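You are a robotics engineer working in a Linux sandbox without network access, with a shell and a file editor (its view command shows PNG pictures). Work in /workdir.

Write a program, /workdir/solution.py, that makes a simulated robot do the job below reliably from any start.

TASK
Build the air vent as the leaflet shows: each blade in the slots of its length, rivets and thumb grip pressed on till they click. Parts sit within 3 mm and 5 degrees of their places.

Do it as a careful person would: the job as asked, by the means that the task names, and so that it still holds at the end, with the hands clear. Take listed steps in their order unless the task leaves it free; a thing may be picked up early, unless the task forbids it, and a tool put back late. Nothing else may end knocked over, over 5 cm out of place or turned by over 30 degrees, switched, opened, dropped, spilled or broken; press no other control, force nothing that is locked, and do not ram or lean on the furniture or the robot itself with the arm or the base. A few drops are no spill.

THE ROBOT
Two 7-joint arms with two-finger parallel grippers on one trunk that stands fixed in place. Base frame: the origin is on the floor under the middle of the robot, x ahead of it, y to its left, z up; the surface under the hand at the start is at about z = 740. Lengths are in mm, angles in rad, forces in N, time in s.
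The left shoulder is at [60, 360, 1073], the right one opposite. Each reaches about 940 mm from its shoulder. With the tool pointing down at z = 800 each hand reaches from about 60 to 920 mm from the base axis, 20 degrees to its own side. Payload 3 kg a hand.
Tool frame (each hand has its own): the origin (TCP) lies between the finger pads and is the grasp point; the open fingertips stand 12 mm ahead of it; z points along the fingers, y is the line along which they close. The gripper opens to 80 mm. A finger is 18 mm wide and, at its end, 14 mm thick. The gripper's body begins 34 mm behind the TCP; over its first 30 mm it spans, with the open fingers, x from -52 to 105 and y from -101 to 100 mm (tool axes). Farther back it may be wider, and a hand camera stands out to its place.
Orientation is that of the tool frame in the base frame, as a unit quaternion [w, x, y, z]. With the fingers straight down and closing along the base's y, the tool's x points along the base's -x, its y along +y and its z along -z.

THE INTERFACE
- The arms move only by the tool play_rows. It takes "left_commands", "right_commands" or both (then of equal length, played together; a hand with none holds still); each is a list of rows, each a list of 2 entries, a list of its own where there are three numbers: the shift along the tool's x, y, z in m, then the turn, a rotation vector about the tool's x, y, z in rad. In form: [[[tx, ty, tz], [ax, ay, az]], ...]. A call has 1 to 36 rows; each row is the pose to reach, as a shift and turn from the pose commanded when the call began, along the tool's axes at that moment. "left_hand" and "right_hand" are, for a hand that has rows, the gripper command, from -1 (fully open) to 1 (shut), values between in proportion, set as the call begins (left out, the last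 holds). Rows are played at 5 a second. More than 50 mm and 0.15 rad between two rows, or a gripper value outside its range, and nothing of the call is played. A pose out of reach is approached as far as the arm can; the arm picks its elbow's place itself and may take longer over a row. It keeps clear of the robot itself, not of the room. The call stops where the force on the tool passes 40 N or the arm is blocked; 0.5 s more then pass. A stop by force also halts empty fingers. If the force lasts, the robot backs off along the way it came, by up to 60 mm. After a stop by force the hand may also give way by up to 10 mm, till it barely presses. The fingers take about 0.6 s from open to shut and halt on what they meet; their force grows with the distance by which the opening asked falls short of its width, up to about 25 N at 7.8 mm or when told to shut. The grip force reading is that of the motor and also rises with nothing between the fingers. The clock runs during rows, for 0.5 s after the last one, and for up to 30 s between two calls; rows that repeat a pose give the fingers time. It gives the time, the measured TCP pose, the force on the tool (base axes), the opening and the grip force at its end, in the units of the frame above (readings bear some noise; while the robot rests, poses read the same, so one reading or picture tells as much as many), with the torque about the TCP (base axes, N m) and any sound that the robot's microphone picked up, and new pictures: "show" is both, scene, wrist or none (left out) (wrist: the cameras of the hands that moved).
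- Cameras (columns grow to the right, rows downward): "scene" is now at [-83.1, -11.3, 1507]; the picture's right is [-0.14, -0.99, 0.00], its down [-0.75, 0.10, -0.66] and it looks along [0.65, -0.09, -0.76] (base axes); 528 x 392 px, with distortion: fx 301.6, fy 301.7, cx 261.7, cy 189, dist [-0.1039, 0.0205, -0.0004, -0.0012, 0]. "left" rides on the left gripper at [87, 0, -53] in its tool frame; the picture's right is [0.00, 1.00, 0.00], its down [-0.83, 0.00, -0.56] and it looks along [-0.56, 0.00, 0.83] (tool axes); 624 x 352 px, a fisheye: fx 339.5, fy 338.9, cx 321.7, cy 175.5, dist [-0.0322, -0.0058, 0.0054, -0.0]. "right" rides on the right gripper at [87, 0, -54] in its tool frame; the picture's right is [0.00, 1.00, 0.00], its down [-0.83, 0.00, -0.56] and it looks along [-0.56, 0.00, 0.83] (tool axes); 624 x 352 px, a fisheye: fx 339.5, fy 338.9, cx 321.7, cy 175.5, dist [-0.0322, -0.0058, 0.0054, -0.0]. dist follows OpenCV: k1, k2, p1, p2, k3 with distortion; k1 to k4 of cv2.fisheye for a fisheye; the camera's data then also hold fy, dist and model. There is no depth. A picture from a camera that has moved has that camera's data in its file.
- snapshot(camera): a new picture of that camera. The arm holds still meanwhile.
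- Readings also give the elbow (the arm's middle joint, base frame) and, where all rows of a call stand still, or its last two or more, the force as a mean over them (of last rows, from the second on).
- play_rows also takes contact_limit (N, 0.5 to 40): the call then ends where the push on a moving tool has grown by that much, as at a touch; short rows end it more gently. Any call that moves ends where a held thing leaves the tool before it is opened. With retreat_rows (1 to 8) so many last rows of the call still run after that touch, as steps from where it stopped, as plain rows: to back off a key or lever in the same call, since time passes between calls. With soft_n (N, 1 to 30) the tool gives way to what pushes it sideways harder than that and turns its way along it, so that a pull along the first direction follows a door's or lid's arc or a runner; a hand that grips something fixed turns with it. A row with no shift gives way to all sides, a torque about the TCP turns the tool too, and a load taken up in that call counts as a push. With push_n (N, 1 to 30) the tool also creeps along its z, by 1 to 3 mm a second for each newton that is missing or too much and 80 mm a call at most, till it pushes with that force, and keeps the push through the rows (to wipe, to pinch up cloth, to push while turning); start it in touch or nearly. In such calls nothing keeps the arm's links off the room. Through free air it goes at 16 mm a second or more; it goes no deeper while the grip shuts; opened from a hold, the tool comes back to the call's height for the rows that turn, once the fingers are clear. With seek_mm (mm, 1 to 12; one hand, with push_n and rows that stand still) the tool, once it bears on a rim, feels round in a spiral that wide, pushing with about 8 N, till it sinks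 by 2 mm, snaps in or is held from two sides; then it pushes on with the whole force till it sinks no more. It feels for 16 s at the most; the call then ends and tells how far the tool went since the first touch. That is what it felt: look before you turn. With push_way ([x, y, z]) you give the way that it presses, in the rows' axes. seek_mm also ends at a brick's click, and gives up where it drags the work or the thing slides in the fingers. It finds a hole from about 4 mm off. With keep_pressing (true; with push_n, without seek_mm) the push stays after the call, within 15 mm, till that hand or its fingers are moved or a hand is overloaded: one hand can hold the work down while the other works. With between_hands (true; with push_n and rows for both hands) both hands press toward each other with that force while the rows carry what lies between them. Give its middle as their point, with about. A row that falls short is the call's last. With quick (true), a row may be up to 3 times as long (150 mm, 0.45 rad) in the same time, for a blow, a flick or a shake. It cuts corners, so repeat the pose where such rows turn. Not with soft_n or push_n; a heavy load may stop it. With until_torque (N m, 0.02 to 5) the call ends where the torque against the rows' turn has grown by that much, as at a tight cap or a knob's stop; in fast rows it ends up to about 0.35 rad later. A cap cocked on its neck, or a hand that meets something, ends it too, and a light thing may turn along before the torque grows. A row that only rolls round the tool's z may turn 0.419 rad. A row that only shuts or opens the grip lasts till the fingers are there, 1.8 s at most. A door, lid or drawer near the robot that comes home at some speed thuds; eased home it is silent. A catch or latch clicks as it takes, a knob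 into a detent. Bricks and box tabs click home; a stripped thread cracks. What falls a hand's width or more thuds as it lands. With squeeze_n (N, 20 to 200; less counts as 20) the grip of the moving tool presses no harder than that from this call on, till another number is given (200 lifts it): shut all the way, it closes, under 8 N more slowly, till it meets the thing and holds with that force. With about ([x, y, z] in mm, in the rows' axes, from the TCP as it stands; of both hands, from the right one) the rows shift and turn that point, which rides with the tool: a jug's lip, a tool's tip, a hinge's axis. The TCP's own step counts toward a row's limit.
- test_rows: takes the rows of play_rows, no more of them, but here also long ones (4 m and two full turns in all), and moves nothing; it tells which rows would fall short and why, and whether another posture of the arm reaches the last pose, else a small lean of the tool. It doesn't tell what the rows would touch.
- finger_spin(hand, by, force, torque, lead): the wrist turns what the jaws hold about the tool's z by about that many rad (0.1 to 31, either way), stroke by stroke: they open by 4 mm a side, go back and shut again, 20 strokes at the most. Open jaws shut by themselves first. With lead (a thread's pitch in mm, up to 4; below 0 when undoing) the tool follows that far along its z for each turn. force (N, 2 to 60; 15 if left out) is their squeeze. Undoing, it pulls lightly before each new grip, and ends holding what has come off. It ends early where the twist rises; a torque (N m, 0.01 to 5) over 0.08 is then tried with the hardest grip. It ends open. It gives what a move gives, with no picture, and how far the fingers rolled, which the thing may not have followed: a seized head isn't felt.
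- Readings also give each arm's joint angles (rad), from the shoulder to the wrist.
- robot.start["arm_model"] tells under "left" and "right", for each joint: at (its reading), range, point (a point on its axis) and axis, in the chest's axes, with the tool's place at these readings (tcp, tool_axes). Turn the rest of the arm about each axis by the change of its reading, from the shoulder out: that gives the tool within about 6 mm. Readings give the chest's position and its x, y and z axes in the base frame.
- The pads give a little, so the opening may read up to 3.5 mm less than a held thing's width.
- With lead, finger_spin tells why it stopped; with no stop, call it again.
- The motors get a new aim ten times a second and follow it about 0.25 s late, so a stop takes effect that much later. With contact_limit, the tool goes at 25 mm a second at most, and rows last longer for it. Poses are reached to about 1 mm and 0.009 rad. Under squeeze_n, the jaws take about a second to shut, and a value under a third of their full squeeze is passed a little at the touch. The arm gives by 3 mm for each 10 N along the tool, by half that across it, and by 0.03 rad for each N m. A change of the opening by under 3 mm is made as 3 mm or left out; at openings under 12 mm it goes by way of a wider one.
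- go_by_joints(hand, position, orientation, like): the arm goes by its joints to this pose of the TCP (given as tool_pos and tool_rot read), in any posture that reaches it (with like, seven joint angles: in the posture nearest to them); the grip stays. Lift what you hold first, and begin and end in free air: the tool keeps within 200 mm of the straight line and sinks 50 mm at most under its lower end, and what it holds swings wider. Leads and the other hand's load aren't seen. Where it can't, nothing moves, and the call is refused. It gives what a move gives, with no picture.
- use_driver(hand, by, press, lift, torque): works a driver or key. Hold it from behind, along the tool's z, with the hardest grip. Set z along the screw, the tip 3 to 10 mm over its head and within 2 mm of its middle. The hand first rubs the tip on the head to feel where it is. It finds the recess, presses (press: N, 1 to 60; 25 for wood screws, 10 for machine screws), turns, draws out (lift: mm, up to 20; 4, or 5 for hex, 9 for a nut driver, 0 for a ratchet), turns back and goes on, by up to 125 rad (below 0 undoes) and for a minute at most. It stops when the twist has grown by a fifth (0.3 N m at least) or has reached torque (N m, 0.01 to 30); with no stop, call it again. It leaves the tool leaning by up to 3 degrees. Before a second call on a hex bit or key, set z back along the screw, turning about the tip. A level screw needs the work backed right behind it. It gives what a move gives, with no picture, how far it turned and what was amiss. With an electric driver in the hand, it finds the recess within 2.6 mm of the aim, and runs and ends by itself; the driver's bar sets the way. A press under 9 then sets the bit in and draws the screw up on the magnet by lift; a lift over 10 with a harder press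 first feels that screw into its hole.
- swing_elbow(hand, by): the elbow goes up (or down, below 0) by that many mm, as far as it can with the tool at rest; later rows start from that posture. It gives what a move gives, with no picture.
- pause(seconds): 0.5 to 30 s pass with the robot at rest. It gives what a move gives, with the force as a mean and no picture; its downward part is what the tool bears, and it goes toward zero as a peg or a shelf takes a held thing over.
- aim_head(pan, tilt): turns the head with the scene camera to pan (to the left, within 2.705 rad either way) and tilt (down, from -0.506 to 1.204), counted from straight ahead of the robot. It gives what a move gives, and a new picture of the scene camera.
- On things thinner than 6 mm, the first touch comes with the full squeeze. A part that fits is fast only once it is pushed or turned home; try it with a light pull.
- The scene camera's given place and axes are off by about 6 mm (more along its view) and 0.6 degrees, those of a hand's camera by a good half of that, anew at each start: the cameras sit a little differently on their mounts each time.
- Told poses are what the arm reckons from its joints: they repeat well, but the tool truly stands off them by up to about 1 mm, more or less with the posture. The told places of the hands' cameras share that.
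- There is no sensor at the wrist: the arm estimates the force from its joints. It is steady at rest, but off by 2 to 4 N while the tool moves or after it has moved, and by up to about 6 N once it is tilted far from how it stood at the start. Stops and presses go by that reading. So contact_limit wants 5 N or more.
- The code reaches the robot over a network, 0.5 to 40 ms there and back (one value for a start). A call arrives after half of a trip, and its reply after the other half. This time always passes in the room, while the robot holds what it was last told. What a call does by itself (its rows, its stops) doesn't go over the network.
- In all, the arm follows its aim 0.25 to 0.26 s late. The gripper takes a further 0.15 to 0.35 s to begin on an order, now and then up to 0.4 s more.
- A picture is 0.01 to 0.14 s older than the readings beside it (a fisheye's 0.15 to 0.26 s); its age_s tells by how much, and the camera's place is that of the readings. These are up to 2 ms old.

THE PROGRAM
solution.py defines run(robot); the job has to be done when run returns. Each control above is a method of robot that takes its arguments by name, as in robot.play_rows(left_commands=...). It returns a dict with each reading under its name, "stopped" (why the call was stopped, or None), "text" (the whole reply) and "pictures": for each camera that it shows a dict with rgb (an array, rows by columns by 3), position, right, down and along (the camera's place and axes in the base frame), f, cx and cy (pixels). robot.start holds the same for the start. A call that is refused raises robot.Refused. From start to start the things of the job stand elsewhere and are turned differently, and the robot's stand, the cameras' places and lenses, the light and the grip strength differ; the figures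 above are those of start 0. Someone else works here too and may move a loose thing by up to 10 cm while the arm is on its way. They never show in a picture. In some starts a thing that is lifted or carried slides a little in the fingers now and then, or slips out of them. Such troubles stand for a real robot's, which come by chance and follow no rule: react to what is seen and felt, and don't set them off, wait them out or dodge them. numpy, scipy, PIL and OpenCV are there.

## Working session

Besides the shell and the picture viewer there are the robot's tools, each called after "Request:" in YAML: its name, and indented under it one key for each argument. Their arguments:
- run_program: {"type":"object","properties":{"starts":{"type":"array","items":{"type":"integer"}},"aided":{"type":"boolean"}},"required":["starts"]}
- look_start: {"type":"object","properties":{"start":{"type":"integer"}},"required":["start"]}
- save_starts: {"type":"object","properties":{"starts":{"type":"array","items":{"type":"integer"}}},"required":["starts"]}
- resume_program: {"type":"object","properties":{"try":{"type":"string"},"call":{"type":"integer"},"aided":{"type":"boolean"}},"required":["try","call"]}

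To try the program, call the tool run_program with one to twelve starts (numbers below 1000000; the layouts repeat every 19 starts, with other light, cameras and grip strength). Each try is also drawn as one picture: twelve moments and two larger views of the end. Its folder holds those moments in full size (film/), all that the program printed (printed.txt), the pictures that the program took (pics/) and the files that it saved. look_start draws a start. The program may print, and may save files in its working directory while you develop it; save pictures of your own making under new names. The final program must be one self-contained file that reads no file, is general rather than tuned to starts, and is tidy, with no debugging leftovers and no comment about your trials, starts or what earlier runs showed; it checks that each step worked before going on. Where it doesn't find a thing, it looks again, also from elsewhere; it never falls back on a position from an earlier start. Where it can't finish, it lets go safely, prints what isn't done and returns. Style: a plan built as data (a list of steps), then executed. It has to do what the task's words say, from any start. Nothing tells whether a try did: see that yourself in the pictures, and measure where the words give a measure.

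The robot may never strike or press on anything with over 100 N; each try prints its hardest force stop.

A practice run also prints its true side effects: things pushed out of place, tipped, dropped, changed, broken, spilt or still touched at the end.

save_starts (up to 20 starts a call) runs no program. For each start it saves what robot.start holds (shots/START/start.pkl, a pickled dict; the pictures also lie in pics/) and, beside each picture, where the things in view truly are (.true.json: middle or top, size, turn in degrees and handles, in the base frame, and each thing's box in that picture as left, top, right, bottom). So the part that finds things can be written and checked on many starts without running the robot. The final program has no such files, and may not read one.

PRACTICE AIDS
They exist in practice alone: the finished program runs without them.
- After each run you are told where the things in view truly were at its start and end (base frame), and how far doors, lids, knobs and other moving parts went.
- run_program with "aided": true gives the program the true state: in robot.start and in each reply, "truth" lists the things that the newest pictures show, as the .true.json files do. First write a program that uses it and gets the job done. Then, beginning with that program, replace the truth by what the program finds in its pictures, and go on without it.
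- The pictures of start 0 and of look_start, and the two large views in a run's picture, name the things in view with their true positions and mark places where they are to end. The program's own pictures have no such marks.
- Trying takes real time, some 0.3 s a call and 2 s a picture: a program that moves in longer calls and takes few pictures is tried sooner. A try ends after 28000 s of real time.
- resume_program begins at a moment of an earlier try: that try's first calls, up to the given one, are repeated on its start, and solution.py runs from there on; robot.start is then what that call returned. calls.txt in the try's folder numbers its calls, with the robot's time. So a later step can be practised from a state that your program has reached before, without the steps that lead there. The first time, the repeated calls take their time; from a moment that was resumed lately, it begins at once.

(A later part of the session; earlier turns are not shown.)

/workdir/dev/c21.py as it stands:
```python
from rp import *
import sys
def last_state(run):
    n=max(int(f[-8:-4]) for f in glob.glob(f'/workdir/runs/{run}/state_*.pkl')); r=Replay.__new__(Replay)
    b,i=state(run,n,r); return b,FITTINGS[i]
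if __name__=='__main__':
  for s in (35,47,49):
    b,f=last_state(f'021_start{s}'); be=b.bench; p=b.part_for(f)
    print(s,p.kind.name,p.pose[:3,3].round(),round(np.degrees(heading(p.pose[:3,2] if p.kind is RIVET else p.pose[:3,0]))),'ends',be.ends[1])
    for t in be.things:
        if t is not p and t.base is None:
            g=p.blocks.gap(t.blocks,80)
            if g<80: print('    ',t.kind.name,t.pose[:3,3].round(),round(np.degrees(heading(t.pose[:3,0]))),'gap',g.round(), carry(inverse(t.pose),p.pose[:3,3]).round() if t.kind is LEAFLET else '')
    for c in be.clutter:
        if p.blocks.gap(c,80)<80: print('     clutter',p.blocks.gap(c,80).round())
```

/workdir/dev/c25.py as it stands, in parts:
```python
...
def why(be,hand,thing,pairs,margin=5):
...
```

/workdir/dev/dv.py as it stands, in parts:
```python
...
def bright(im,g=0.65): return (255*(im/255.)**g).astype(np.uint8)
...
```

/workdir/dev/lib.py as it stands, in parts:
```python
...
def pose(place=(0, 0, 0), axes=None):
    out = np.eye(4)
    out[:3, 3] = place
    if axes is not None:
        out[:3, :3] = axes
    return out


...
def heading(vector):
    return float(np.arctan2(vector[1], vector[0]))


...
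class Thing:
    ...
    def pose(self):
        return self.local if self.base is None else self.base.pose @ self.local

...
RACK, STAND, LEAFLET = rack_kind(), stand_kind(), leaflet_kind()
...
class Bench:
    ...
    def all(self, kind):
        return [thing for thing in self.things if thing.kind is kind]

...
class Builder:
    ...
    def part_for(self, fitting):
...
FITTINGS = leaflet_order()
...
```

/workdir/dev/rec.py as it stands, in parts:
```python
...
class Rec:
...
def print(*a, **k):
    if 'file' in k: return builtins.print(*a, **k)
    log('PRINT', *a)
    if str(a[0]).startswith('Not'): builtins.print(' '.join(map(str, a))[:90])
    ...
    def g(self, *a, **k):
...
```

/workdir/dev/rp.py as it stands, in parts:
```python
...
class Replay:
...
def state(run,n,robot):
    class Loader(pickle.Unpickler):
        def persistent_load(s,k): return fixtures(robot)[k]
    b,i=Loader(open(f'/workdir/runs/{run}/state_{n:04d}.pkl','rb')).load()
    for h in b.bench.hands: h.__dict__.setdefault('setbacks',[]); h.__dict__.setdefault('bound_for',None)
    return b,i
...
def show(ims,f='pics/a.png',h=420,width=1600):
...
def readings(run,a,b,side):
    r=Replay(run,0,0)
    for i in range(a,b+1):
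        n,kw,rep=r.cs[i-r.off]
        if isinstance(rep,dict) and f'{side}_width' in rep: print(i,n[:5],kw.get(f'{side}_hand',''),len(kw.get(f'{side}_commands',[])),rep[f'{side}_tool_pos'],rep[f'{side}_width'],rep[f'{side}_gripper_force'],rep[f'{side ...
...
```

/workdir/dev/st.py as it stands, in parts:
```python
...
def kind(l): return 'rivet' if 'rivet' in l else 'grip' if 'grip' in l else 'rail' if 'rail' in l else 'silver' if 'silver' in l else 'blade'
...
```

```bash
cd /workdir; cat /tmp/c28_1.txt; cat dev/tr.sh dev/lg.sh; dev/tr.sh 022 | cut -c1-170
```

```text
ok  021_start33 rivet 809 -161 310 pulls 1 [(38, 'leaflet'), (43, 'thumb grip')] wall 1065.0
ok  021_start39 rivet 905 -414 184 pulls 1 [(99, 'leaflet'), (150, 'black 137 mm blade')] wall 965.0
ok  021_start37 keeper rail 572 -454 333 pulls 1 [(37, 'rivet'), (65, 'thumb grip')] wall 965.0
ok  021_start37 thumb grip 622 -262 207 pulls 1 [(14, 'rivet stand'), (59, 'rivet')] wall 965.0
ok  021_start50 rivet 924 -405 221 pulls 1 [(150, 'black 137 mm blade'), (150, 'black 145 mm blade')] wall 1015.0
ok  021_start32 rivet 854 -389 37 pulls 1 [(41, 'leaflet'), (102, 'rivet stand')] wall 965.0
ok  021_start36 rivet 702 -50 320 pulls 1 [(10, 'frame'), (57, 'leaflet')] wall 965.0
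ok  021_start34 rivet 899 -170 181 pulls 1 [(105, 'leaflet'), (112, 'rivet stand')] wall 1015.0
ok  021_start37 keeper rail 542 -434 189 pulls 1 [(25, 'rivet'), (73, 'thumb grip')] wall 965.0
ok  021_start49 rivet 744 -17 141 pulls 1 [(19, 'leaflet'), (27, 'thumb grip')] wall 970.0
ok  021_start35 rivet 672 59 108 pulls 1 [(24, 'frame'), (80, 'leaflet')] wall 965.0
BAD 021_start39 rivet 886 -358 82 pulls 9 [(22, 'leaflet'), (150, 'black 137 mm blade')] wall 965.0
BAD 021_start33 keeper rail 887 -301 150 pulls 9 [(65, 'leaflet'), (99, 'rivet stand')] wall 1065.0
BAD 021_start39 keeper rail 719 -159 93 pulls 6 [(16, 'rivet'), (20, 'thumb grip')] wall 965.0
ok  021_start33 rivet 880 -343 353 pulls 1 [(55, 'rivet stand'), (60, 'leaflet')] wall 1065.0
ok  021_start38 thumb grip 856 -315 188 pulls 2 [(32, 'rivet'), (34, 'leaflet')] wall 970.0
ok  021_start32 rivet 583 -333 115 pulls 1 [(49, 'rivet stand'), (58, 'keeper rail')] wall 965.0
BAD 021_start33 rivet 911 -275 296 pulls 9 [(29, 'leaflet'), (109, 'keeper rail')] wall 1065.0
ok  021_start33 keeper rail 928 -417 227 pulls 1 [(83, 'leaflet'), (99, 'rivet stand')] wall 1065.0
ok  021_start39 rivet 882 -411 265 pulls 1 [(107, 'leaflet'), (150, 'black 137 mm blade')] wall 965.0
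ok  021_start47 rivet 929 -268 358 pulls 1 [(52, 'thumb grip'), (115, 'rivet stand')] wall 1065.0
ok  021_start36 rivet 919 -301 238 pulls 1 [(95, 'leaflet'), (150, 'black 137 mm blade')] wall 965.0
BAD 021_start39 keeper rail 906 -422 299 pulls 9 [(17, 'leaflet'), (150, 'black 137 mm blade')] wall 965.0
ok  021_start33 thumb grip 668 -282 182 pulls 1 [(11, 'rivet'), (13, 'rivet stand')] wall 1065.0
ok  021_start39 thumb grip 721 -240 34 pulls 1 [(52, 'keeper rail'), (57, 'keeper rail')] wall 965.0
ok  021_start34 thumb grip 679 8 243 pulls 1 [(39, 'frame'), (47, 'keeper rail')] wall 1015.0
ok  021_start33 rivet 661 -188 59 pulls 1 [(16, 'keeper rail'), (78, 'frame')] wall 1065.0
ok  021_start33 thumb grip 727 -278 33 pulls 1 [(29, 'rivet'), (54, 'rivet stand')] wall 1065.0
total 400 pulled 28 bad 5
#!/bin/bash
# tr.sh prefix : troubles of the runs
for d in /workdir/runs/$1_*; do echo "== $(basename $d) $(tail -1 $d/log.txt | cut -c1-60)"; grep -E 'PRINT Trouble|REFUSED|Traceback|Error|left the fingers|>> .*(thud|blocked|passed|over 40|slid|left the)| tamp | slide | drag ' $d/log.txt | sed -e 's/  */ /g; s/PRINT Trouble: //' | cut -c1-${2:-120} | awk '{k=$0; sub(/^[0-9]+ /,"",k); if(k==p){n++} else {if(n)print "   x"n+1; n=0; print; p=k}} END{if(n)print "   x"n+1}'; done
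#!/bin/bash
# lg.sh run from to
awk -v a=${2:-0} -v b=${3:-99999} '$1>=a && $1<=b' /workdir/runs/$1/log.txt | grep -v 'spot True frame' | sed -e 's/stopped in row \([0-9]*\) (\(.\)[a-z]* hand): the force on the tool changed[^[]*/touch \1 \2 /' -e 's/  */ /g' -e 's/black //; s/ mm blade//g' | cut -c1-${4:-170}
== 022_start41 685  END real 1599 cpu 208 sim 1287.8
578 the rivet has shifted too far in the fingers.
== 022_start42 676  END real 1489 cpu 190 sim 1230.4
271 the keeper rail is not where it was.
== 022_start43 698  END real 1548 cpu 199 sim 1307.5
== 022_start44 439  END real 829 cpu 106 sim 784.0
175 drag right cost 1.3 w4 (662.6,148.5,774.6 -128.5) tilt 0.42 black 153 mm blade@(673.7,188.5,758.0 74.4)
209 the black 153 mm blade does not show in the fingers as it should.
   x2
299 the black 145 mm blade is not where it was.
376 the black 137 mm blade is not in its seat.
386 there is no way to pick up the black 137 mm blade.
   x7
== 022_start45 403  END real 721 cpu 92 sim 676.4
294 >> play_rows stopped in row 17 (left hand): the held thing left the tool; the commanded pose is now the measured one
311 the keeper rail is no longer held.
312 PRINT The keeper rail has left the fingers.
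352 there is no way to pick up the keeper rail.
   x7
== 022_start46 702  END real 1734 cpu 205 sim 1343.7
601 the rivet at the narrow end of the second keeper rail met something 15 mm above its seat.
== 022_start53 708  END real 1500 cpu 202 sim 1287.5
594 the thumb grip is not where it was.
== 022_start54 987  END real 2278 cpu 256 sim 1669.8
469 drag right cost 1.6 w5.4 (863.9,-208.3,755.4 -113.9) tilt 0.30 rivet@(864.2,-191.0,746.5 179.0)
569 REFUSED go_by_joints it found no way there; nothing moved
   x2
687 the thumb grip met something 8 mm above its seat.
   x5
892 the thumb grip met something 7 mm above its seat.
932 the thumb grip met something 8 mm above its seat.
   x2
== 022_start57 678  END real 1518 cpu 206 sim 1261.9
== 022_start59 876  END real 1913 cpu 263 sim 1694.9
51 slide frame@(690.1,-69.5,754.0 -90.6) (690.1,-69.5,754.0 -102.1)
345 the keeper rail is not where it was.
436 the rivet does not show in the fingers as it should.
   x2
686 drag right cost 1.9 w24 (932.3,-408.0,755.3 7.3) tilt 0.68 rivet@(932.7,-415.4,746.5 -15.6)
704 drag right cost 1.7 w0 (902.9,-424.6,755.8 -149.1) tilt 0.42 rivet@(889.8,-402.7,746.5 -14.1)
== 022_start66 760  END real 1700 cpu 227 sim 1429.1
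562 tamp rivet@(454.0,-27.5,769.9 -128.6) rivet at the wide end of the second keeper rail
650 drag right cost 3.1 w16 (911.8,-232.7,757.0 22.1) tilt 0.62 thumb grip@(916.8,-227.7,746.5 45.0)
== 022_start68 787  END real 1654 cpu 227 sim 1444.8
204 >> play_rows stopped in row 1 (left hand): the force on the tool passed its limit at 40 N (the readings are from aft
466 >> go_by_joints stopped (left hand): the held thing left the tool; the commanded pose is now the measured one [[0.2,
466 the left hand was stopped: stopped (left hand): the held thing left the tool; the commanded pose is now the measured
467 PRINT The rivet has left the fingers.
631 drag right cost 1.0 w24 (481.3,-387.2,754.1 -106.6) tilt 0.00 rivet@(474.4,-388.0,746.5 -83.7)
```

```bash
cd /workdir; dev/lg.sh 022_start44 160 395 190
```

```text
165 gauge_seat right (529.1,-38.2,754.2 2.4) slip [ 0. 0.1 0.9 -3.6 4.7 -1.5] 0.79/387
167 lower [ 0.2 -0.2 0.6 2. 4.1 -1.3] force [-1.5 -0.8 4.7] width 2.8
175 settle silver 161@(529.4,-38.0,751.6 -177.5) silver 161 
175 misfit 1.22 [ 0.6 0.3 0.4 -16. 7.1 -0.5] 0.66/540
175 PRINT Done: put in the silver 161.
175 drag right cost 1.3 w4 (662.6,148.5,774.6 -128.5) tilt 0.42 153@(673.7,188.5,758.0 74.4)
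179 spot True 153@(674.7,188.2,758.0 74.3) 0.64/302
186 locate 153@(663.4,145.0,758.3 74.3)
193 spot True 153@(663.1,115.4,750.0 52.4) 0.12/543 0.50/548 0.50/548
193 spot False blade rack@(598.6,209.5,740.0 74.4) 0.08/443
193 pick right cost 0.7 w4 (657.9,108.6,765.1 -127.6) tilt 0.00 153@(663.1,115.4,750.0 52.4)
198 spot True 153@(660.6,117.4,750.0 52.0) 0.47/215
203 insert right cost 0.1 w4 (520.9,-56.9,768.1 -177.4) tilt 0.00 153
209 TROUBLE in gauge_seat the 153 does not show in the fingers as it should
209 PRINT Trouble: the 153 does not show in the fingers as it should.
209 recover
211 put_down right cost 0.1 w4 (377.0,200.0,766.6 -0.0) tilt 0.00
221 locate 153@(368.5,200.0,750.0 180.0)
229 spot True 153@(364.1,200.4,750.0 179.6) 0.42/337 0.47/571 0.29/549 0.39/571 0.30/549 0.39/571
229 pick right cost 0.2 w4 (372.6,200.4,765.1 -0.4) tilt 0.00 153@(364.1,200.4,750.0 179.6)
234 spot True 153@(364.2,200.8,750.0 179.7) 0.64/223
239 insert right cost 0.1 w4 (538.8,-55.4,768.1 2.7) tilt 0.00 153
245 TROUBLE in gauge_seat the 153 does not show in the fingers as it should
245 PRINT Trouble: the 153 does not show in the fingers as it should.
245 recover
247 put_down right cost 0.1 w4 (377.0,200.0,766.6 -0.0) tilt 0.00
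256 locate 153@(368.5,200.0,750.0 180.0)
264 spot True 153@(344.4,200.3,750.0 179.8) 0.43/391 0.49/571 0.21/555 0.62/571 0.23/552 0.62/571
264 pick left cost 0.9 w4 (352.9,200.3,765.1 -0.2) tilt 0.00 153@(344.4,200.3,750.0 179.8)
267 spot True 153@(344.2,200.2,750.0 179.5) 0.71/225
272 insert left cost 0.1 w4 (537.9,-55.7,768.1 2.6) tilt 0.00 153
279 gauge_seat right (528.9,-36.3,754.1 2.5) slip [ 0.1 -0. 0.3 1.1 7.4 -0.8] 0.72/396
285 gauge_seat right (529.0,-36.4,754.1 2.5) slip [-0.1 -0.1 0. -2.7 1.3 2.1] 0.62/379
287 >> play_rows touch 23 l [[-1.4, 0.1, 0.5], [1.5, 0.2, -0.2]]
288 lower [ 0.7 0.4 -0. -1.8 0.7 2.2] force [-2.3 0.1 3.8] width 2.8
296 settle 153@(530.6,-56.7,752.1 -177.6) black 153 
296 misfit 0.69 [ 0.2 0.3 -0.2 -15.4 3.7 -0.4] 0.80/479
296 PRINT Done: put in the 153.
296 pick left cost 0.2 w4 (549.8,227.8,773.1 74.4) tilt 0.00 145@(548.5,223.5,758.0 74.4)
299 spot False 145@(548.5,223.5,758.0 74.4) 0.08/217
299 TROUBLE in pick the 145 is not where it was
299 PRINT Trouble: the 145 is not where it was.
299 recover
301 locate blade rack@(598.6,209.5,740.0 74.4)
307 spot True blade rack@(642.5,225.9,740.0 56.0) 0.06/572 0.99/515
307 locate 145@(599.5,255.0,758.0 56.0)
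313 spot True 145@(597.4,255.7,758.0 55.9) 0.59/500 0.00/506 0.00/507
313 spot True blade rack@(642.7,225.5,740.0 55.9) 0.97/521
313 pick left cost 0.2 w4 (600.1,259.1,773.1 55.9) tilt 0.00 145@(597.6,255.3,758.0 55.9)
316 spot True 145@(597.7,256.8,758.0 55.9) 0.73/196
321 insert left cost 0.1 w4 (535.4,-75.0,768.1 2.5) tilt 0.00 145
329 gauge_seat right (529.0,-35.1,753.9 2.6) slip [-0.4 0. 0.1 -0.9 1.3 -0.4] 0.70/371
335 gauge_seat right (529.0,-35.5,754.2 2.6) slip [-0.4 -0. 0.4 -2.4 -0.4 1.2] 0.65/360
337 lower [ 0.5 0.4 -0. -2.5 0.2 0.9] force [-1.2 0.4 3.4] width 2.5
345 settle 145@(531.3,-75.9,752.2 -177.4) black 145 
345 misfit 0.40 [ 0.3 -0.1 0. -13.5 2.3 -0.8] 0.75/447
345 PRINT Done: put in the 145.
345 pick left cost 1.6 w4 (653.0,194.4,773.1 55.9) tilt 0.00 137@(664.2,210.9,758.0 55.9)
348 spot True 137@(661.7,213.2,758.0 55.3) 0.67/158
353 insert left cost 0.1 w4 (512.3,-94.9,768.1 2.7) tilt 0.00 137
360 gauge_seat right (529.2,-34.1,753.9 2.6) slip [ -0.5 -0.1 -0.2 -1.5 -10.4 2.6] 0.58/383
366 gauge_seat right (529.0,-34.3,754.0 2.6) slip [-0.3 0.1 -0.2 -4.4 -6.4 1.1] 0.55/378
368 >> play_rows touch 33 l [[-0.9, -0.4, 0.0], [0.7, 1.0, 0.0]]
368 lower [-0.3 0.1 -0.1 -6. 7.8 -2.8] force [-0.9 -0.4 0. ] width 2.8
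376 settle 137@(531.6,-94.3,752.1 -177.2) black 137 
376 misfit inf [ -1.2 -0.2 0.1 12. -4.3 -3140.9] 0.43/349
376 TROUBLE in settle the 137 is not in its seat
376 PRINT Trouble: the 137 is not in its seat.
376 recover
378 locate 137@(532.2,-92.3,752.1 -177.2)
386 spot True 137@(530.8,-92.3,750.0 4.8) 0.46/458 0.38/265 0.51/433 0.35/264 0.51/433
386 PRINT Trouble: there is no way to pick up the 137.
386 recover
388 locate 137@(530.8,-92.3,750.0 4.8)
394 spot True 137@(527.7,9.7,750.0 -176.8) 0.48/423 0.95/88 0.97/89
394 PRINT Trouble: there is no way to pick up the 137.
394 recover
```

```bash
cd /workdir; sed -n 175,195p runs/022_start44/calls.txt | cut -c1-150; ls runs/022_start44/pics | awk -F_ '$1>170 && $1<200' | grep png | tr '\n' ' '; ls runs/022_start44/pics | head -5; cd dev; python3 -c "
from rp import *
readings('022_start44',176,186,'right')"; cat dv.py | head -60
```

```text
175 300.1 s snapshot
176 305.9 s go_by_joints
177 309.1 s go_by_joints
178 310.4 s pause
179 310.4 s snapshot
180 312.0 s play_rows
181 314.7 s play_rows
182 318.6 s play_rows
183 319.7 s play_rows
184 324.8 s play_rows
185 325.9 s play_rows
186 328.4 s play_rows
187 331.7 s go_by_joints
188 334.6 s go_by_joints
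189 335.9 s pause
190 335.9 s snapshot
191 338.5 s go_by_joints
192 339.8 s pause
193 339.8 s snapshot
194 344.9 s go_by_joints
195 348.2 s go_by_joints
172_right.png 175_left.png 187_left.png 189_right.png 193_left.png 196_right.png 000_left.json
000_left.png
000_right.json
000_right.png
000_scene.json
176 go_by  0 [530.2, -233.1, 921.2] 80.0 0.1 [0.2, 1.2, -0.2] 305.9
177 go_by  0 [662.3, 148.4, 819.0] 80.0 0.1 [1.1, 1.1, 0.1] 309.1
178 pause  0 [662.2, 148.5, 819.3] 80.0 0.0 [1.2, 1.8, 0.2] 310.4
180 play_ 0.5 1 [662.4, 148.3, 819.4] 20.4 0.0 [0.5, 0.3, 0.5] 312.0
181 play_  11 [663.9, 148.4, 791.9] 20.4 0.0 [0.7, 0.9, 1.7] 314.7
182 play_  17 [663.6, 148.2, 774.6] 20.4 0.1 [0.3, 1.3, -0.3] 318.6
183 play_ 1.0 1 [663.5, 148.2, 774.8] 2.8 33.7 [0.2, 1.8, 1.6] 319.7
184 play_  23 [651.2, 105.3, 774.9] 2.8 33.7 [0.2, 2.9, -0.3] 324.8
185 play_ 0.5 1 [651.5, 104.9, 774.9] 19.7 0.0 [0.7, 1.1, -0.8] 325.9
186 play_  10 [650.9, 105.0, 819.9] 19.7 0.0 [2.0, 1.5, -0.5] 328.4
import sys,pickle,glob,os,time; sys.path.insert(0,'/workdir/dev')
from lib import *
import lib
from vis import save,tile,load
np.set_printoptions(suppress=True,linewidth=200,precision=2)
def calls(run):
    f=open(f'/workdir/runs/{run}/calls.pkl','rb'); out=[]
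    while True:
        try: n,kw,rep=pickle.load(f)
        except EOFError: return out
        if isinstance(rep,dict) and rep.get('pictures'):
            for p in rep['pictures'].values(): p['rgb']=cv2.imdecode(p['rgb'],1)
        out.append((n,kw,rep))
class Fake:
    class Refused(Exception): pass
    def __init__(s,start): s.start=start
def views(run):
    cs=calls(run); r=Fake(cs[0][2]); H={h:Hand(r,h) for h in('left','right')}; V=[]
    for i,(n,kw,rep) in enumerate(cs[1:],1):
        if not isinstance(rep,dict): continue
        if 'left_width' in rep:
            for h in H.values(): h.note(rep)
        if n=='snapshot' and kw['camera'] in H:
            h=H[kw['camera']]; p=rep['pictures'][h.side]; tool=h.told_camera(p)@inverse(h.told_mount)
            v=View(p,tool,h.mount,finger_blocks(h.opening).grown(0.7).at(tool)); v.side=h.side; v.opening=h.opening; v.call=i; V.append(v)
    return H,V
def plane(v,T,xr,yr,res,img=None):
    xs=np.arange(xr[0],xr[1]+1e-9,res); ys=np.arange(yr[1],yr[0]-1e-9,-res)
    P=carry(T,np.stack([*np.meshgrid(xs,ys),np.zeros((len(ys),len(xs)))],-1)); uv=v.pixels(P).astype(np.float32)
    return cv2.remap(v.rgb if img is None else img,uv,None,cv2.INTER_CUBIC)
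def bright(im,g=0.65): return (255*(im/255.)**g).astype(np.uint8)
def overlay(S,k=2,crop=True,pad=25,g=0.65):
    v=S[0].view; im=bright(cv2.resize(v.rgb,None,fx=k,fy=k,interpolation=cv2.INTER_CUBIC),g); U=[]
    for s in S:
        if s.shown is None: s.measure(1.5)
        if not len(s.found): continue
        uv=v.pixels(carry(placed(s.chain),s.shown.points)); good=s.found.copy(); good[s.found]=abs(s.misses())<1; U.append(uv)
        for u,gd in zip(uv,good):
            c=tuple(int(round((x+.5)*k-.5)) for x in u); cv2.rectangle(im,c,(c[0]+1,c[1]+1) if k>2 else c,(0,255,0) if gd else (255,0,0),-1)
    if crop and U:
        U=np.vstack(U); a=np.maximum(U.min(0)-pad,0)*k; b=(U.max(0)+pad)*k; im=im[int(a[1]):int(b[1]),int(a[0]):int(b[0])]
    return im[::-1,::-1].copy()
LAY=pickle.load(open('/workdir/dev/layouts.pkl','rb'))
from vis import grid
def truth(start,name): return [t for t in LAY[start%19] if name in t['name']]
def bench_of(run,calib=(range(6,9),range(9,12))):
    """a bench with calibrated mounts, from a run that began with survey"""
    H,V=views(run); cs=calls(run); b=Bench(Fake(cs[0][2])); b.hands=[H['left'],H['right']]
    st=int(run.split('start')[1]); f=truth(st,'frame')[0]
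    op={}
    for h in b.hands: op[h]=h.opening; h.opening=80.0; b.calibrate(h,[v for v in V[:6] if v.side==h.side])
    b.things=[Thing(FRAME,flat(*f['centre'][:2],754,np.radians(f['yaw'])))]
    for r in calib:
        vs=[V[i] for i in r]; b.calibrate(H[vs[0].side],vs)
    for h in b.hands: h.opening=op[h]
    return b,V,cs
def rect(v,T,xr,yr,res,step=5,g=0.6): return grid(bright(plane(v,T,xr,yr,res),g),xr,yr,res,step)
```

```bash
cd /workdir/dev; cat > vw.py <<'E'
"""vw.py run call call ... : the snapshots at these calls"""
from rp import *
run=sys.argv[1]; r=Replay(run,0,0); ims=[]
for c in map(int,sys.argv[2:]):
    while r.cs[c-r.off][0]!='snapshot': c+=1
    p=list(r.cs[c-r.off][2]['pictures'].items())[0]; im=bright(p[1]['rgb'])[::-1,::-1].copy()
    cv2.putText(im,f'{c} {p[0]}',(5,20),0,0.6,(255,255,0),2); ims.append(im)
show(ims,h=352,width=1260)
E
python3 vw.py 022_start44 179 190 193 198
```

```text
(no output)
```

View /workdir/pics/a.png

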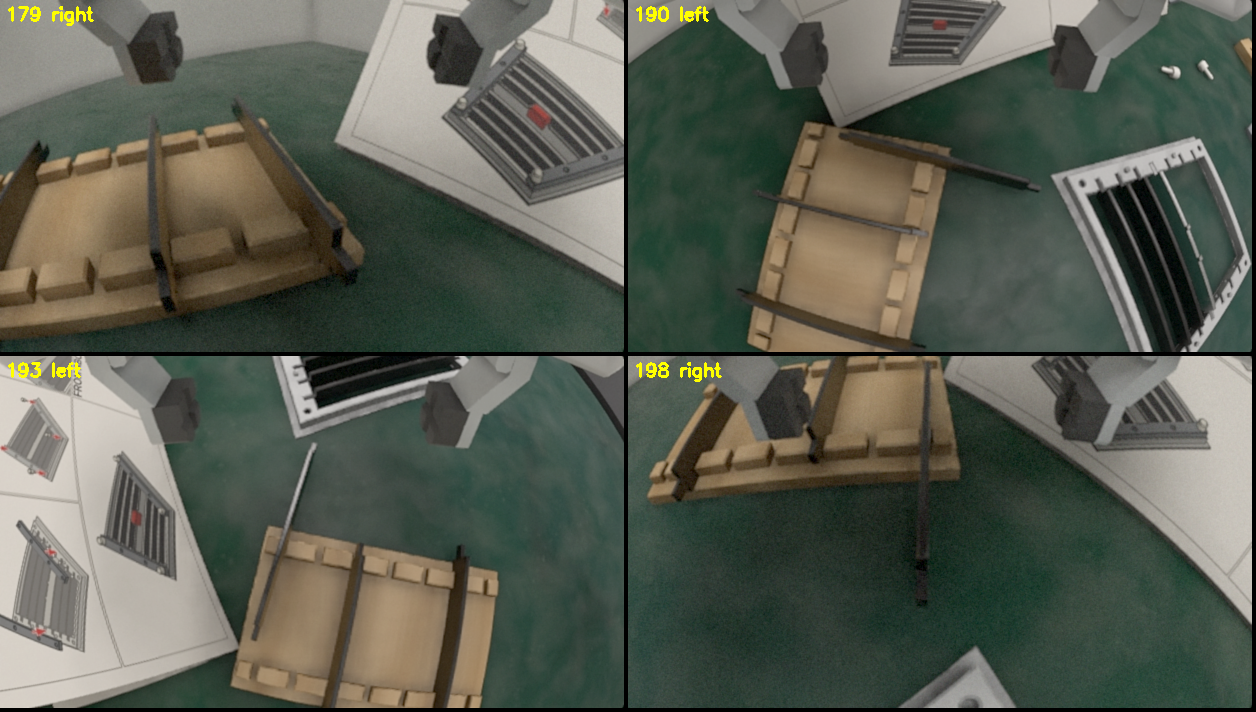

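```bash
cd /workdir; grep -E 'pick .*153|survey' runs/020_start25/log.txt | cut -c1-330; grep -E 'survey' runs/022_start44/log.txt | cut -c1-330; cd dev; cat > c27.py <<'E'
from c25 import *
b,i=state('022_start44',175,Replay.__new__(Replay)); be=b.bench; p=b.part_for(FITTINGS[i])
for t in be.all(LEAFLET): print(t.pose[:3,3],np.degrees(heading(t.pose[:3,0])))
for hand in be.hands:
  for o in why(be,hand,p,[(g,p.pose@tw@g.tool) for g in p.kind.grasps for tw in p.kind.twins]):
    if o[11].min()>-3 and o[7]>0: print(hand.side,*o[:-1])
E
python3 c27.py
```

```text
39  survey frame@(529.4,-40.1,754.0 2.0); leaflet@(742.2,-6.8,746.9 4.9); blade rack@(598.5,208.5,740.0 73.5); rivet stand@(621.0,-371.5,740.0 0.0); keeper rail@(798.5,-326.5,744.5 95.4); keeper rail@(503.5,-254.0,744.5 8.7); thumb grip@(331.0,-254.0,746.5 0.0); rivet@(683.5,-146.5,746.5 -30.0); rivet@(681.0,-214.0,746.5 90.0); 
192  pick right cost 4.1 w4 (663.1,149.3,774.6 -105.5) tilt 0.42 black 153 mm blade@(674.1,189.3,758.0 74.5)
39  survey frame@(528.4,-40.4,754.0 1.5); leaflet@(740.6,-8.5,747.9 5.0); blade rack@(596.0,208.5,740.0 73.5); rivet stand@(621.0,-371.5,740.0 0.0); keeper rail@(801.0,-329.0,744.5 95.4); keeper rail@(503.5,-254.0,744.5 8.7); thumb grip@(331.0,-254.0,746.5 0.0); rivet@(683.5,-146.5,746.5 -30.0); rivet@(681.0,-214.0,746.5 90.0); 
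[740.57  -8.45 747.86] 4.960569330482636
left 4 0.2 74 74 finger 4.7 room 0.3 0.31 True body [ 0. 23.] links [30. 30.]
left 4 0.42 74 74 finger 4.8 room 0.19 0.21 True body [ 4. 26.] links [30. 30.]
left 4 0.2 74 -106 finger 4.7 room 0.99 1.08 True body [ 0. 23.] links [30. 30.]
left 4 0.42 74 -106 finger 4.8 room 0.96 1.05 True body [ 4. 26.] links [30. 30.]
right 4 0.2 74 74 finger 4.7 room 0.61 0.66 True body [ 0. 23.] links [30. 30.]
right 4 0.42 74 74 finger 4.8 room 0.66 0.76 True body [ 4. 26.] links [30. 30.]
right 4 0.2 74 -106 finger 4.7 room 0.12 0.12 True body [ 0. 23.] links [30. 30.]
right 4 0.42 74 -106 finger 4.8 room 0.13 0.14 True body [ 4. 26.] links [30. 30.]
```

```bash
cd /workdir; dev/lg.sh 022_start45 268 365 200; cd dev; python3 -c "
from rp import *
readings('022_start45',290,312,'left')"
```

```text
269 settle 137@(471.5,39.7,752.6 -11.3) black 137 
269 misfit 1.24 [-0.1 0.2 -0.9 36.3 1.4 0.7] 0.87/359
269 PRINT Done: put in the 137.
269 locate keeper rail@(378.5,-174.0,744.5 0.0)
276 spot True keeper rail@(378.4,-172.9,744.5 2.5) 0.82/558 0.82/558 0.35/558
276 spot True rivet@(496.8,-188.7,746.5 -97.9) 0.97/163
276 pick left cost 0.1 w16 (378.4,-172.9,757.1 2.5) tilt 0.00 keeper rail@(378.4,-172.9,744.5 2.5)
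281 spot True keeper rail@(378.7,-172.8,744.5 2.6) 0.95/217
286 insert left cost 0.1 w16 (538.7,-34.9,775.9 90.0) tilt 0.00 first keeper rail
292 gauge_seat right (459.7,-18.8,755.1 168.5) slip [-0.2 -0.1 2.1 0. 8. -0.4] 0.77/391
294 >> play_rows stopped in row 17 (left hand): the held thing left the tool; the commanded pose is now the measured one [[0.1, 0.8, -0.6], [-1.5, 0.3, 1.1]]
299 gauge_seat right (459.2,-19.0,754.9 168.6) slip [ 0.8 0.2 -1.3 0.5 9.6 -0.9] 0.50/303
304 gauge_seat right (459.0,-18.8,754.8 168.6) slip [ 0. -0. -0.1 0.3 -0. 0.3] 0.91/359
309 gauge_seat right (459.2,-18.9,754.7 168.6) slip [ 0.1 -0.1 -0. 0.7 1.4 0.7] 0.89/440
311 TROUBLE in lower the keeper rail is no longer held
311 PRINT Trouble: the keeper rail is no longer held.
311 recover
312 PRINT The keeper rail has left the fingers.
313 locate keeper rail@(539.0,-35.2,744.5 0.0)
320 spot False keeper rail@(539.0,-35.2,744.5 0.0) 0.01/365
352 spot True keeper rail@(331.2,-338.1,748.0 136.0) 0.53/402
352 spot True keeper rail@(328.0,-338.7,744.5 136.0) 0.86/456
352 PRINT Trouble: there is no way to pick up the keeper rail.
352 recover
354 locate keeper rail@(331.2,-338.1,748.0 136.0)
360 spot True keeper rail@(328.3,-334.7,748.0 136.0) 0.64/279
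360 spot True keeper rail@(328.1,-338.7,744.5 136.0) 0.97/364
360 PRINT Trouble: there is no way to pick up the keeper rail.
360 recover
362 locate keeper rail@(328.3,-334.7,748.0 136.0)
291 pause  0 [538.4, -34.9, 820.5] 15.0 30.8 [-0.4, 0.6, -0.6] 504.7
293 play_  1 [539.6, -34.7, 820.4] 15.0 31.1 [0.1, -0.1, -0.4] 506.8
294 play_  18 [539.0, -35.0, 787.7] 0.0 22.5 [0.1, 0.8, -0.6] 510.5
295 play_  3 [539.0, -34.9, 784.7] 0.0 22.9 [-1.3, 0.0, -0.3] 511.6
296 pause  0 [539.0, -34.8, 784.9] 0.0 22.7 [-1.2, 0.0, -0.2] 512.9
298 pause  0 [539.0, -34.9, 784.9] 0.0 23.1 [-1.3, -0.1, -0.2] 514.3
300 play_  2 [538.4, -35.6, 781.1] 0.0 23.1 [-0.5, 1.4, -0.5] 516.4
301 pause  0 [538.5, -35.6, 781.3] 0.0 22.9 [-0.4, 1.4, -0.6] 517.8
303 pause  0 [538.5, -35.6, 781.3] 0.0 23.2 [-0.4, 1.4, -0.6] 519.1
305 play_  6 [538.8, -35.6, 791.7] 0.0 22.8 [-0.3, 0.7, -0.9] 522.1
306 pause  0 [538.8, -35.7, 791.6] 0.0 22.6 [-0.3, 0.7, -0.9] 523.4
308 pause  0 [538.8, -35.7, 791.7] 0.0 23.3 [-0.3, 0.7, -0.9] 524.7
310 play_  6 [539.2, -35.4, 803.0] 0.0 23.0 [0.6, 0.3, -0.7] 527.7
311 play_  23 [540.0, -36.2, 789.5] 0.0 23.1 [-0.8, 0.2, -0.2] 532.8
312 pause  0 [540.0, -36.1, 789.6] 0.0 22.6 [-0.8, 0.3, -0.3] 533.8
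```

```bash
cd /workdir; dev/lg.sh 022_start54 610 760 200 | grep -v 'spot True' | head -50
```

```text
614 settle rivet@(674.2,23.4,767.4 -23.7) rivet at the narrow end of the second keeper rail 
614 misfit 0.27 [-0.2 -0.1 0. 0.9 0. 0. ] 0.67/57
614 PRINT Done: put in the rivet at the narrow end of the second keeper rail.
614 locate thumb grip@(351.0,-191.5,746.5 0.0)
623 pick left cost 5.3 w26 (350.4,-193.3,756.9 84.8) tilt 0.42 thumb grip@(350.4,-193.3,746.5 -5.2)
632 hand_over left cost 0.0 w26 (360.0,100.0,920.0 38.4) tilt 1.00 right cost 0.0 w13 (0.0,0.0,13.1 180.0) tilt 0.00
636 gauge_load (356.3,96.4,910.2 128.4) slip [ 0.7 0. 0.2 0.2 -10.5 -0.1] 0.98/70
640 gauge_load (356.2,96.6,910.0 128.3) slip [ 0.8 -0. 0.2 0.9 -29.7 -0.3] 0.95/120
647 insert right cost 0.1 w13 (587.1,-25.1,777.1 -102.9) tilt 0.00 thumb grip
656 gauge_seat left (586.8,-26.5,752.2 77.0) slip [ 0.8 -0.1 0.5 0.5 40.3 -0.7] 0.58/138
662 gauge_seat left (586.8,-26.3,752.0 77.1) slip [ 0. -0. -0.3 0.3 20.5 -1.1] 0.67/127
667 gauge_seat left (586.9,-25.9,752.0 77.3) slip [ 0.6 -0.2 -0.5 0.4 -39.6 -0.6] 0.68/125
672 gauge_seat left (586.8,-26.3,752.2 77.3) slip [ 1.2 -0.2 -0.8 0.5 -47.1 -0.8] 0.70/120
674 >> play_rows touch 13 r [[0.7, -1.3, -0.6], [1.1, 0.3, 2.5]]
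675 >> play_rows touch 6 r [[0.7, -1.3, -0.6], [0.5, 0.6, 2.8]]
678 >> play_rows touch 8 r [[0.7, -1.2, -0.6], [0.5, 0.8, 2.2]]
681 >> play_rows touch 7 r [[0.7, -1.2, -0.6], [0.7, 1.0, 2.6]]
684 >> play_rows touch 6 r [[0.6, -1.2, -0.7], [0.6, 0.0, 2.2]]
687 >> play_rows touch 8 r [[0.6, -1.2, -0.7], [0.7, 0.6, 2.0]]
687 TROUBLE in lower the thumb grip met something 8 mm above its seat
687 PRINT Trouble: the thumb grip met something 8 mm above its seat.
687 recover
690 insert right cost 1.6 w13 (586.8,-23.1,776.2 -102.7) tilt 0.05 thumb grip
698 gauge_seat left (586.8,-26.8,752.0 77.2) slip [ 0.4 -0.1 -0.4 0.4 -6.1 -0.9] 0.61/142
704 gauge_seat left (586.3,-26.7,752.0 77.3) slip [ -0.2 -0. 0.6 0.1 -48.9 -1. ] 0.65/141
709 gauge_seat left (586.4,-26.8,751.9 77.2) slip [ 1.1 -0.2 -0.7 0.2 -55.7 0. ] 0.71/146
714 gauge_seat left (586.5,-27.1,752.0 77.3) slip [ 0.5 -0.1 -0.4 0.5 -21.1 -0.3] 0.72/146
716 >> play_rows touch 14 r [[0.2, -2.0, 0.6], [0.4, 0.4, 1.4]]
717 >> play_rows touch 6 r [[0.2, -2.0, 0.6], [0.3, -0.1, 1.8]]
720 >> play_rows touch 8 r [[0.3, -2.1, 0.5], [0.3, 0.1, 1.1]]
723 >> play_rows touch 9 r [[0.3, -2.1, 0.6], [0.3, 1.0, 1.4]]
726 >> play_rows touch 9 r [[0.2, -2.1, 0.5], [0.0, 0.9, 1.9]]
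729 >> play_rows touch 9 r [[0.2, -2.1, 0.5], [-0.3, 1.1, 2.4]]
729 TROUBLE in lower the thumb grip met something 8 mm above its seat
729 PRINT Trouble: the thumb grip met something 8 mm above its seat.
729 recover
732 insert right cost 3.1 w13 (586.7,-23.9,776.6 -102.6) tilt 0.02 thumb grip
738 gauge_seat left (587.5,-25.7,752.3 77.3) slip [-0.2 -0. -0.2 0.2 72.1 -0.7] 0.67/136
744 gauge_seat left (587.2,-26.0,752.1 77.3) slip [ 0.7 -0.1 -0.6 0.4 6. -0.8] 0.68/129
749 gauge_seat left (587.0,-26.4,752.3 77.2) slip [ 0.5 -0.1 -0.5 0.4 -15.6 -0.9] 0.59/123
754 gauge_seat left (587.4,-25.4,752.1 77.2) slip [ 0.5 -0.1 -0.8 0.3 -36.6 -0.3] 0.69/124
756 >> play_rows touch 12 r [[0.1, -0.6, -0.9], [-0.7, 1.1, 0.8]]
757 >> play_rows touch 5 r [[0.2, -0.6, -0.9], [-0.8, 1.2, 1.0]]
760 >> play_rows touch 8 r [[0.2, -0.5, -0.9], [-0.6, 0.9, 1.0]]
```

```bash
cd /workdir; grep -hE 'spot .* thumb grip.*/.*/.*/' runs/02[012]_*/log.txt | sed 's/  */ /g' | cut -c1-150 | head -40; echo; dev/lg.sh 022_start54 614 631 200; cd dev; python3 vw.py 022_start54 615 618 621 626 634 638
```

```text
600 spot True thumb grip@(571.4,-177.1,746.5 -45.1) 0.62/533 0.62/533 0.62/345 0.34/726 0.81/434 0.63/345 0.33/726
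576 spot True thumb grip@(609.9,-476.8,746.5 -127.6) 0.58/532 0.58/532 0.51/325 0.29/728 0.63/423 0.50/327 0.29/728
609 spot True thumb grip@(529.0,-378.5,746.5 73.9) 0.77/417 0.77/417 0.75/291 0.33/613 0.62/395 0.75/291 0.33/613
648 spot True thumb grip@(564.8,-475.5,746.5 54.7) 0.80/414 0.81/414 0.72/291 0.38/613 0.61/395 0.72/291 0.38/613
669 spot True thumb grip@(739.0,-172.9,746.5 -82.6) 0.73/421 0.73/421 0.67/291 0.29/609 0.80/395 0.67/291 0.29/609
695 spot True thumb grip@(410.4,-49.3,746.5 0.5) 0.91/323 0.95/323 0.58/292 0.29/544 0.23/404 0.69/427 0.59/292 0.29/544 0.28/417
584 spot True thumb grip@(516.5,-130.4,746.5 6.8) 0.86/434 0.86/434 0.55/344 0.30/728 0.65/532 0.56/344 0.30/728
609 spot True thumb grip@(410.8,-150.5,747.6 136.3) 0.77/386 0.57/407 0.65/291 0.34/575 0.76/386 0.64/291 0.34/575
650 spot True thumb grip@(450.2,-322.9,746.5 4.1) 0.80/416 0.80/416 0.58/295 0.33/605 0.60/395 0.59/295 0.33/605
672 spot True thumb grip@(479.4,-301.5,746.5 -45.9) 0.65/427 0.65/427 0.44/298 0.22/571 0.27/405 0.91/323 0.45/298 0.22/571 0.30/417
698 spot True thumb grip@(360.1,-150.4,746.5 -0.9) 0.88/343 0.94/324 0.43/294 0.33/520 0.69/428 0.44/294 0.33/520
660 spot True thumb grip@(407.5,-89.9,746.5 100.1) 0.78/414 0.79/414 0.74/291 0.33/613 0.73/395 0.75/291 0.33/613
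626 spot True thumb grip@(680.1,-215.8,746.5 -59.2) 0.58/534 0.58/534 0.63/345 0.35/728 0.82/434 0.62/345 0.35/728
651 spot True thumb grip@(459.8,-199.4,747.4 179.7) 0.94/324 0.94/324 0.45/298 0.37/520 0.66/406 0.45/298 0.37/520
675 spot True thumb grip@(694.2,-287.9,746.5 40.0) 0.68/435 0.69/433 0.60/331 0.32/719 0.59/527 0.60/332 0.31/719
634 spot True thumb grip@(917.6,-228.6,746.5 -135.5) 0.93/278 0.93/278 0.52/244 0.25/437 0.35/331 0.87/338 0.53/244 0.25/437 0.40/283
645 spot True thumb grip@(917.7,-228.3,746.5 44.2) 0.73/348 0.75/411 0.47/295 0.27/533 0.32/346 0.73/348 0.46/295 0.27/533 0.24/419
657 spot True thumb grip@(917.6,-228.7,746.5 -135.2) 0.77/363 0.77/363 0.69/268 0.28/498 0.41/310 0.81/330 0.66/268 0.28/498 0.32/309
668 spot True thumb grip@(917.5,-228.5,746.5 44.2) 0.80/350 0.78/412 0.46/297 0.30/509 0.29/325 0.79/349 0.46/297 0.29/509 0.24/419
680 spot True thumb grip@(917.8,-228.6,746.5 -134.2) 0.79/363 0.78/363 0.62/265 0.33/498 0.49/310 0.82/330 0.60/265 0.33/498 0.36/309
637 spot True thumb grip@(727.7,-168.9,746.5 135.0) 0.71/534 0.70/534 0.59/345 0.32/726 0.55/435 0.58/345 0.32/726
662 spot True thumb grip@(360.2,-50.3,747.4 46.9) 0.74/385 0.66/387 0.73/291 0.35/575 0.64/385 0.74/291 0.35/575
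627 spot True thumb grip@(570.8,-177.7,746.5 -44.9) 0.70/461 0.70/461 0.58/312 0.26/705 0.26/487 0.89/365 0.58/312 0.26/705 0.28/389
619 spot True thumb grip@(458.1,-72.7,746.5 143.5) 0.77/534 0.77/534 0.66/344 0.33/728 0.65/434 0.66/344 0.33/728
634 spot True thumb grip@(470.1,-236.7,746.5 7.9) 0.86/434 0.86/434 0.58/344 0.34/728 0.63/532 0.57/344 0.34/728
646 spot True thumb grip@(529.1,-378.4,746.5 74.3) 0.71/532 0.71/532 0.72/343 0.25/706 0.67/437 0.71/343 0.25/708
591 spot True thumb grip@(516.1,-129.8,746.5 6.8) 0.84/434 0.84/434 0.58/344 0.32/728 0.63/532 0.57/344 0.32/728
620 spot True thumb grip@(606.7,-134.3,746.5 5.5) 0.90/384 0.90/384 0.55/298 0.26/579 0.67/416 0.55/298 0.26/603
647 spot True thumb grip@(410.1,-151.2,746.5 -45.3) 0.78/385 0.60/387 0.70/290 0.40/575 0.30/394 0.78/385 0.70/290 0.40/575 0.27/403
623 spot True thumb grip@(350.4,-193.3,746.5 -5.2) 0.85/342 0.85/342 0.69/292 0.39/569 0.35/398 0.78/398 0.67/292 0.39/569 0.25/418
623 spot True thumb grip@(406.6,-90.3,746.5 100.1) 0.83/414 0.82/414 0.70/291 0.32/613 0.65/395 0.71/291 0.32/613
818 spot True thumb grip@(694.1,-288.8,746.5 40.0) 0.74/437 0.74/437 0.66/343 0.33/726 0.61/532 0.64/343 0.33/726
650 spot True thumb grip@(916.8,-227.7,746.5 45.0) 0.79/389 0.77/390 0.72/311 0.39/550 0.39/355 0.77/332 0.73/311 0.39/550 0.36/451
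671 spot True thumb grip@(879.3,-245.9,746.5 22.9) 0.93/346 0.93/346 0.50/299 0.28/562 0.24/512 0.85/401 0.50/299 0.27/562 0.38/317
699 spot True thumb grip@(460.3,-200.6,746.5 -90.2) 0.75/395 0.60/490 0.73/310 0.34/679 0.75/395 0.73/310 0.34/679
706 spot True thumb grip@(699.4,-25.0,746.5 7.9) 0.76/434 0.76/434 0.64/344 0.30/729 0.71/532 0.63/344 0.29/729
731 spot True thumb grip@(460.4,-200.3,746.5 179.8) 0.79/343 0.79/343 0.60/293 0.21/575 0.83/405 0.60/293 0.21/575

614 settle rivet@(674.2,23.4,767.4 -23.7) rivet at the narrow end of the second keeper rail 
614 misfit 0.27 [-0.2 -0.1 0. 0.9 0. 0. ] 0.67/57
614 PRINT Done: put in the rivet at the narrow end of the second keeper rail.
614 locate thumb grip@(351.0,-191.5,746.5 0.0)
623 spot True thumb grip@(350.4,-193.3,746.5 -5.2) 0.85/342 0.85/342 0.69/292 0.39/569 0.35/398 0.78/398 0.67/292 0.39/569 0.25/418
623 pick left cost 5.3 w26 (350.4,-193.3,756.9 84.8) tilt 0.42 thumb grip@(350.4,-193.3,746.5 -5.2)
627 spot True thumb grip@(350.1,-192.6,746.5 -5.1) 0.50/186
```

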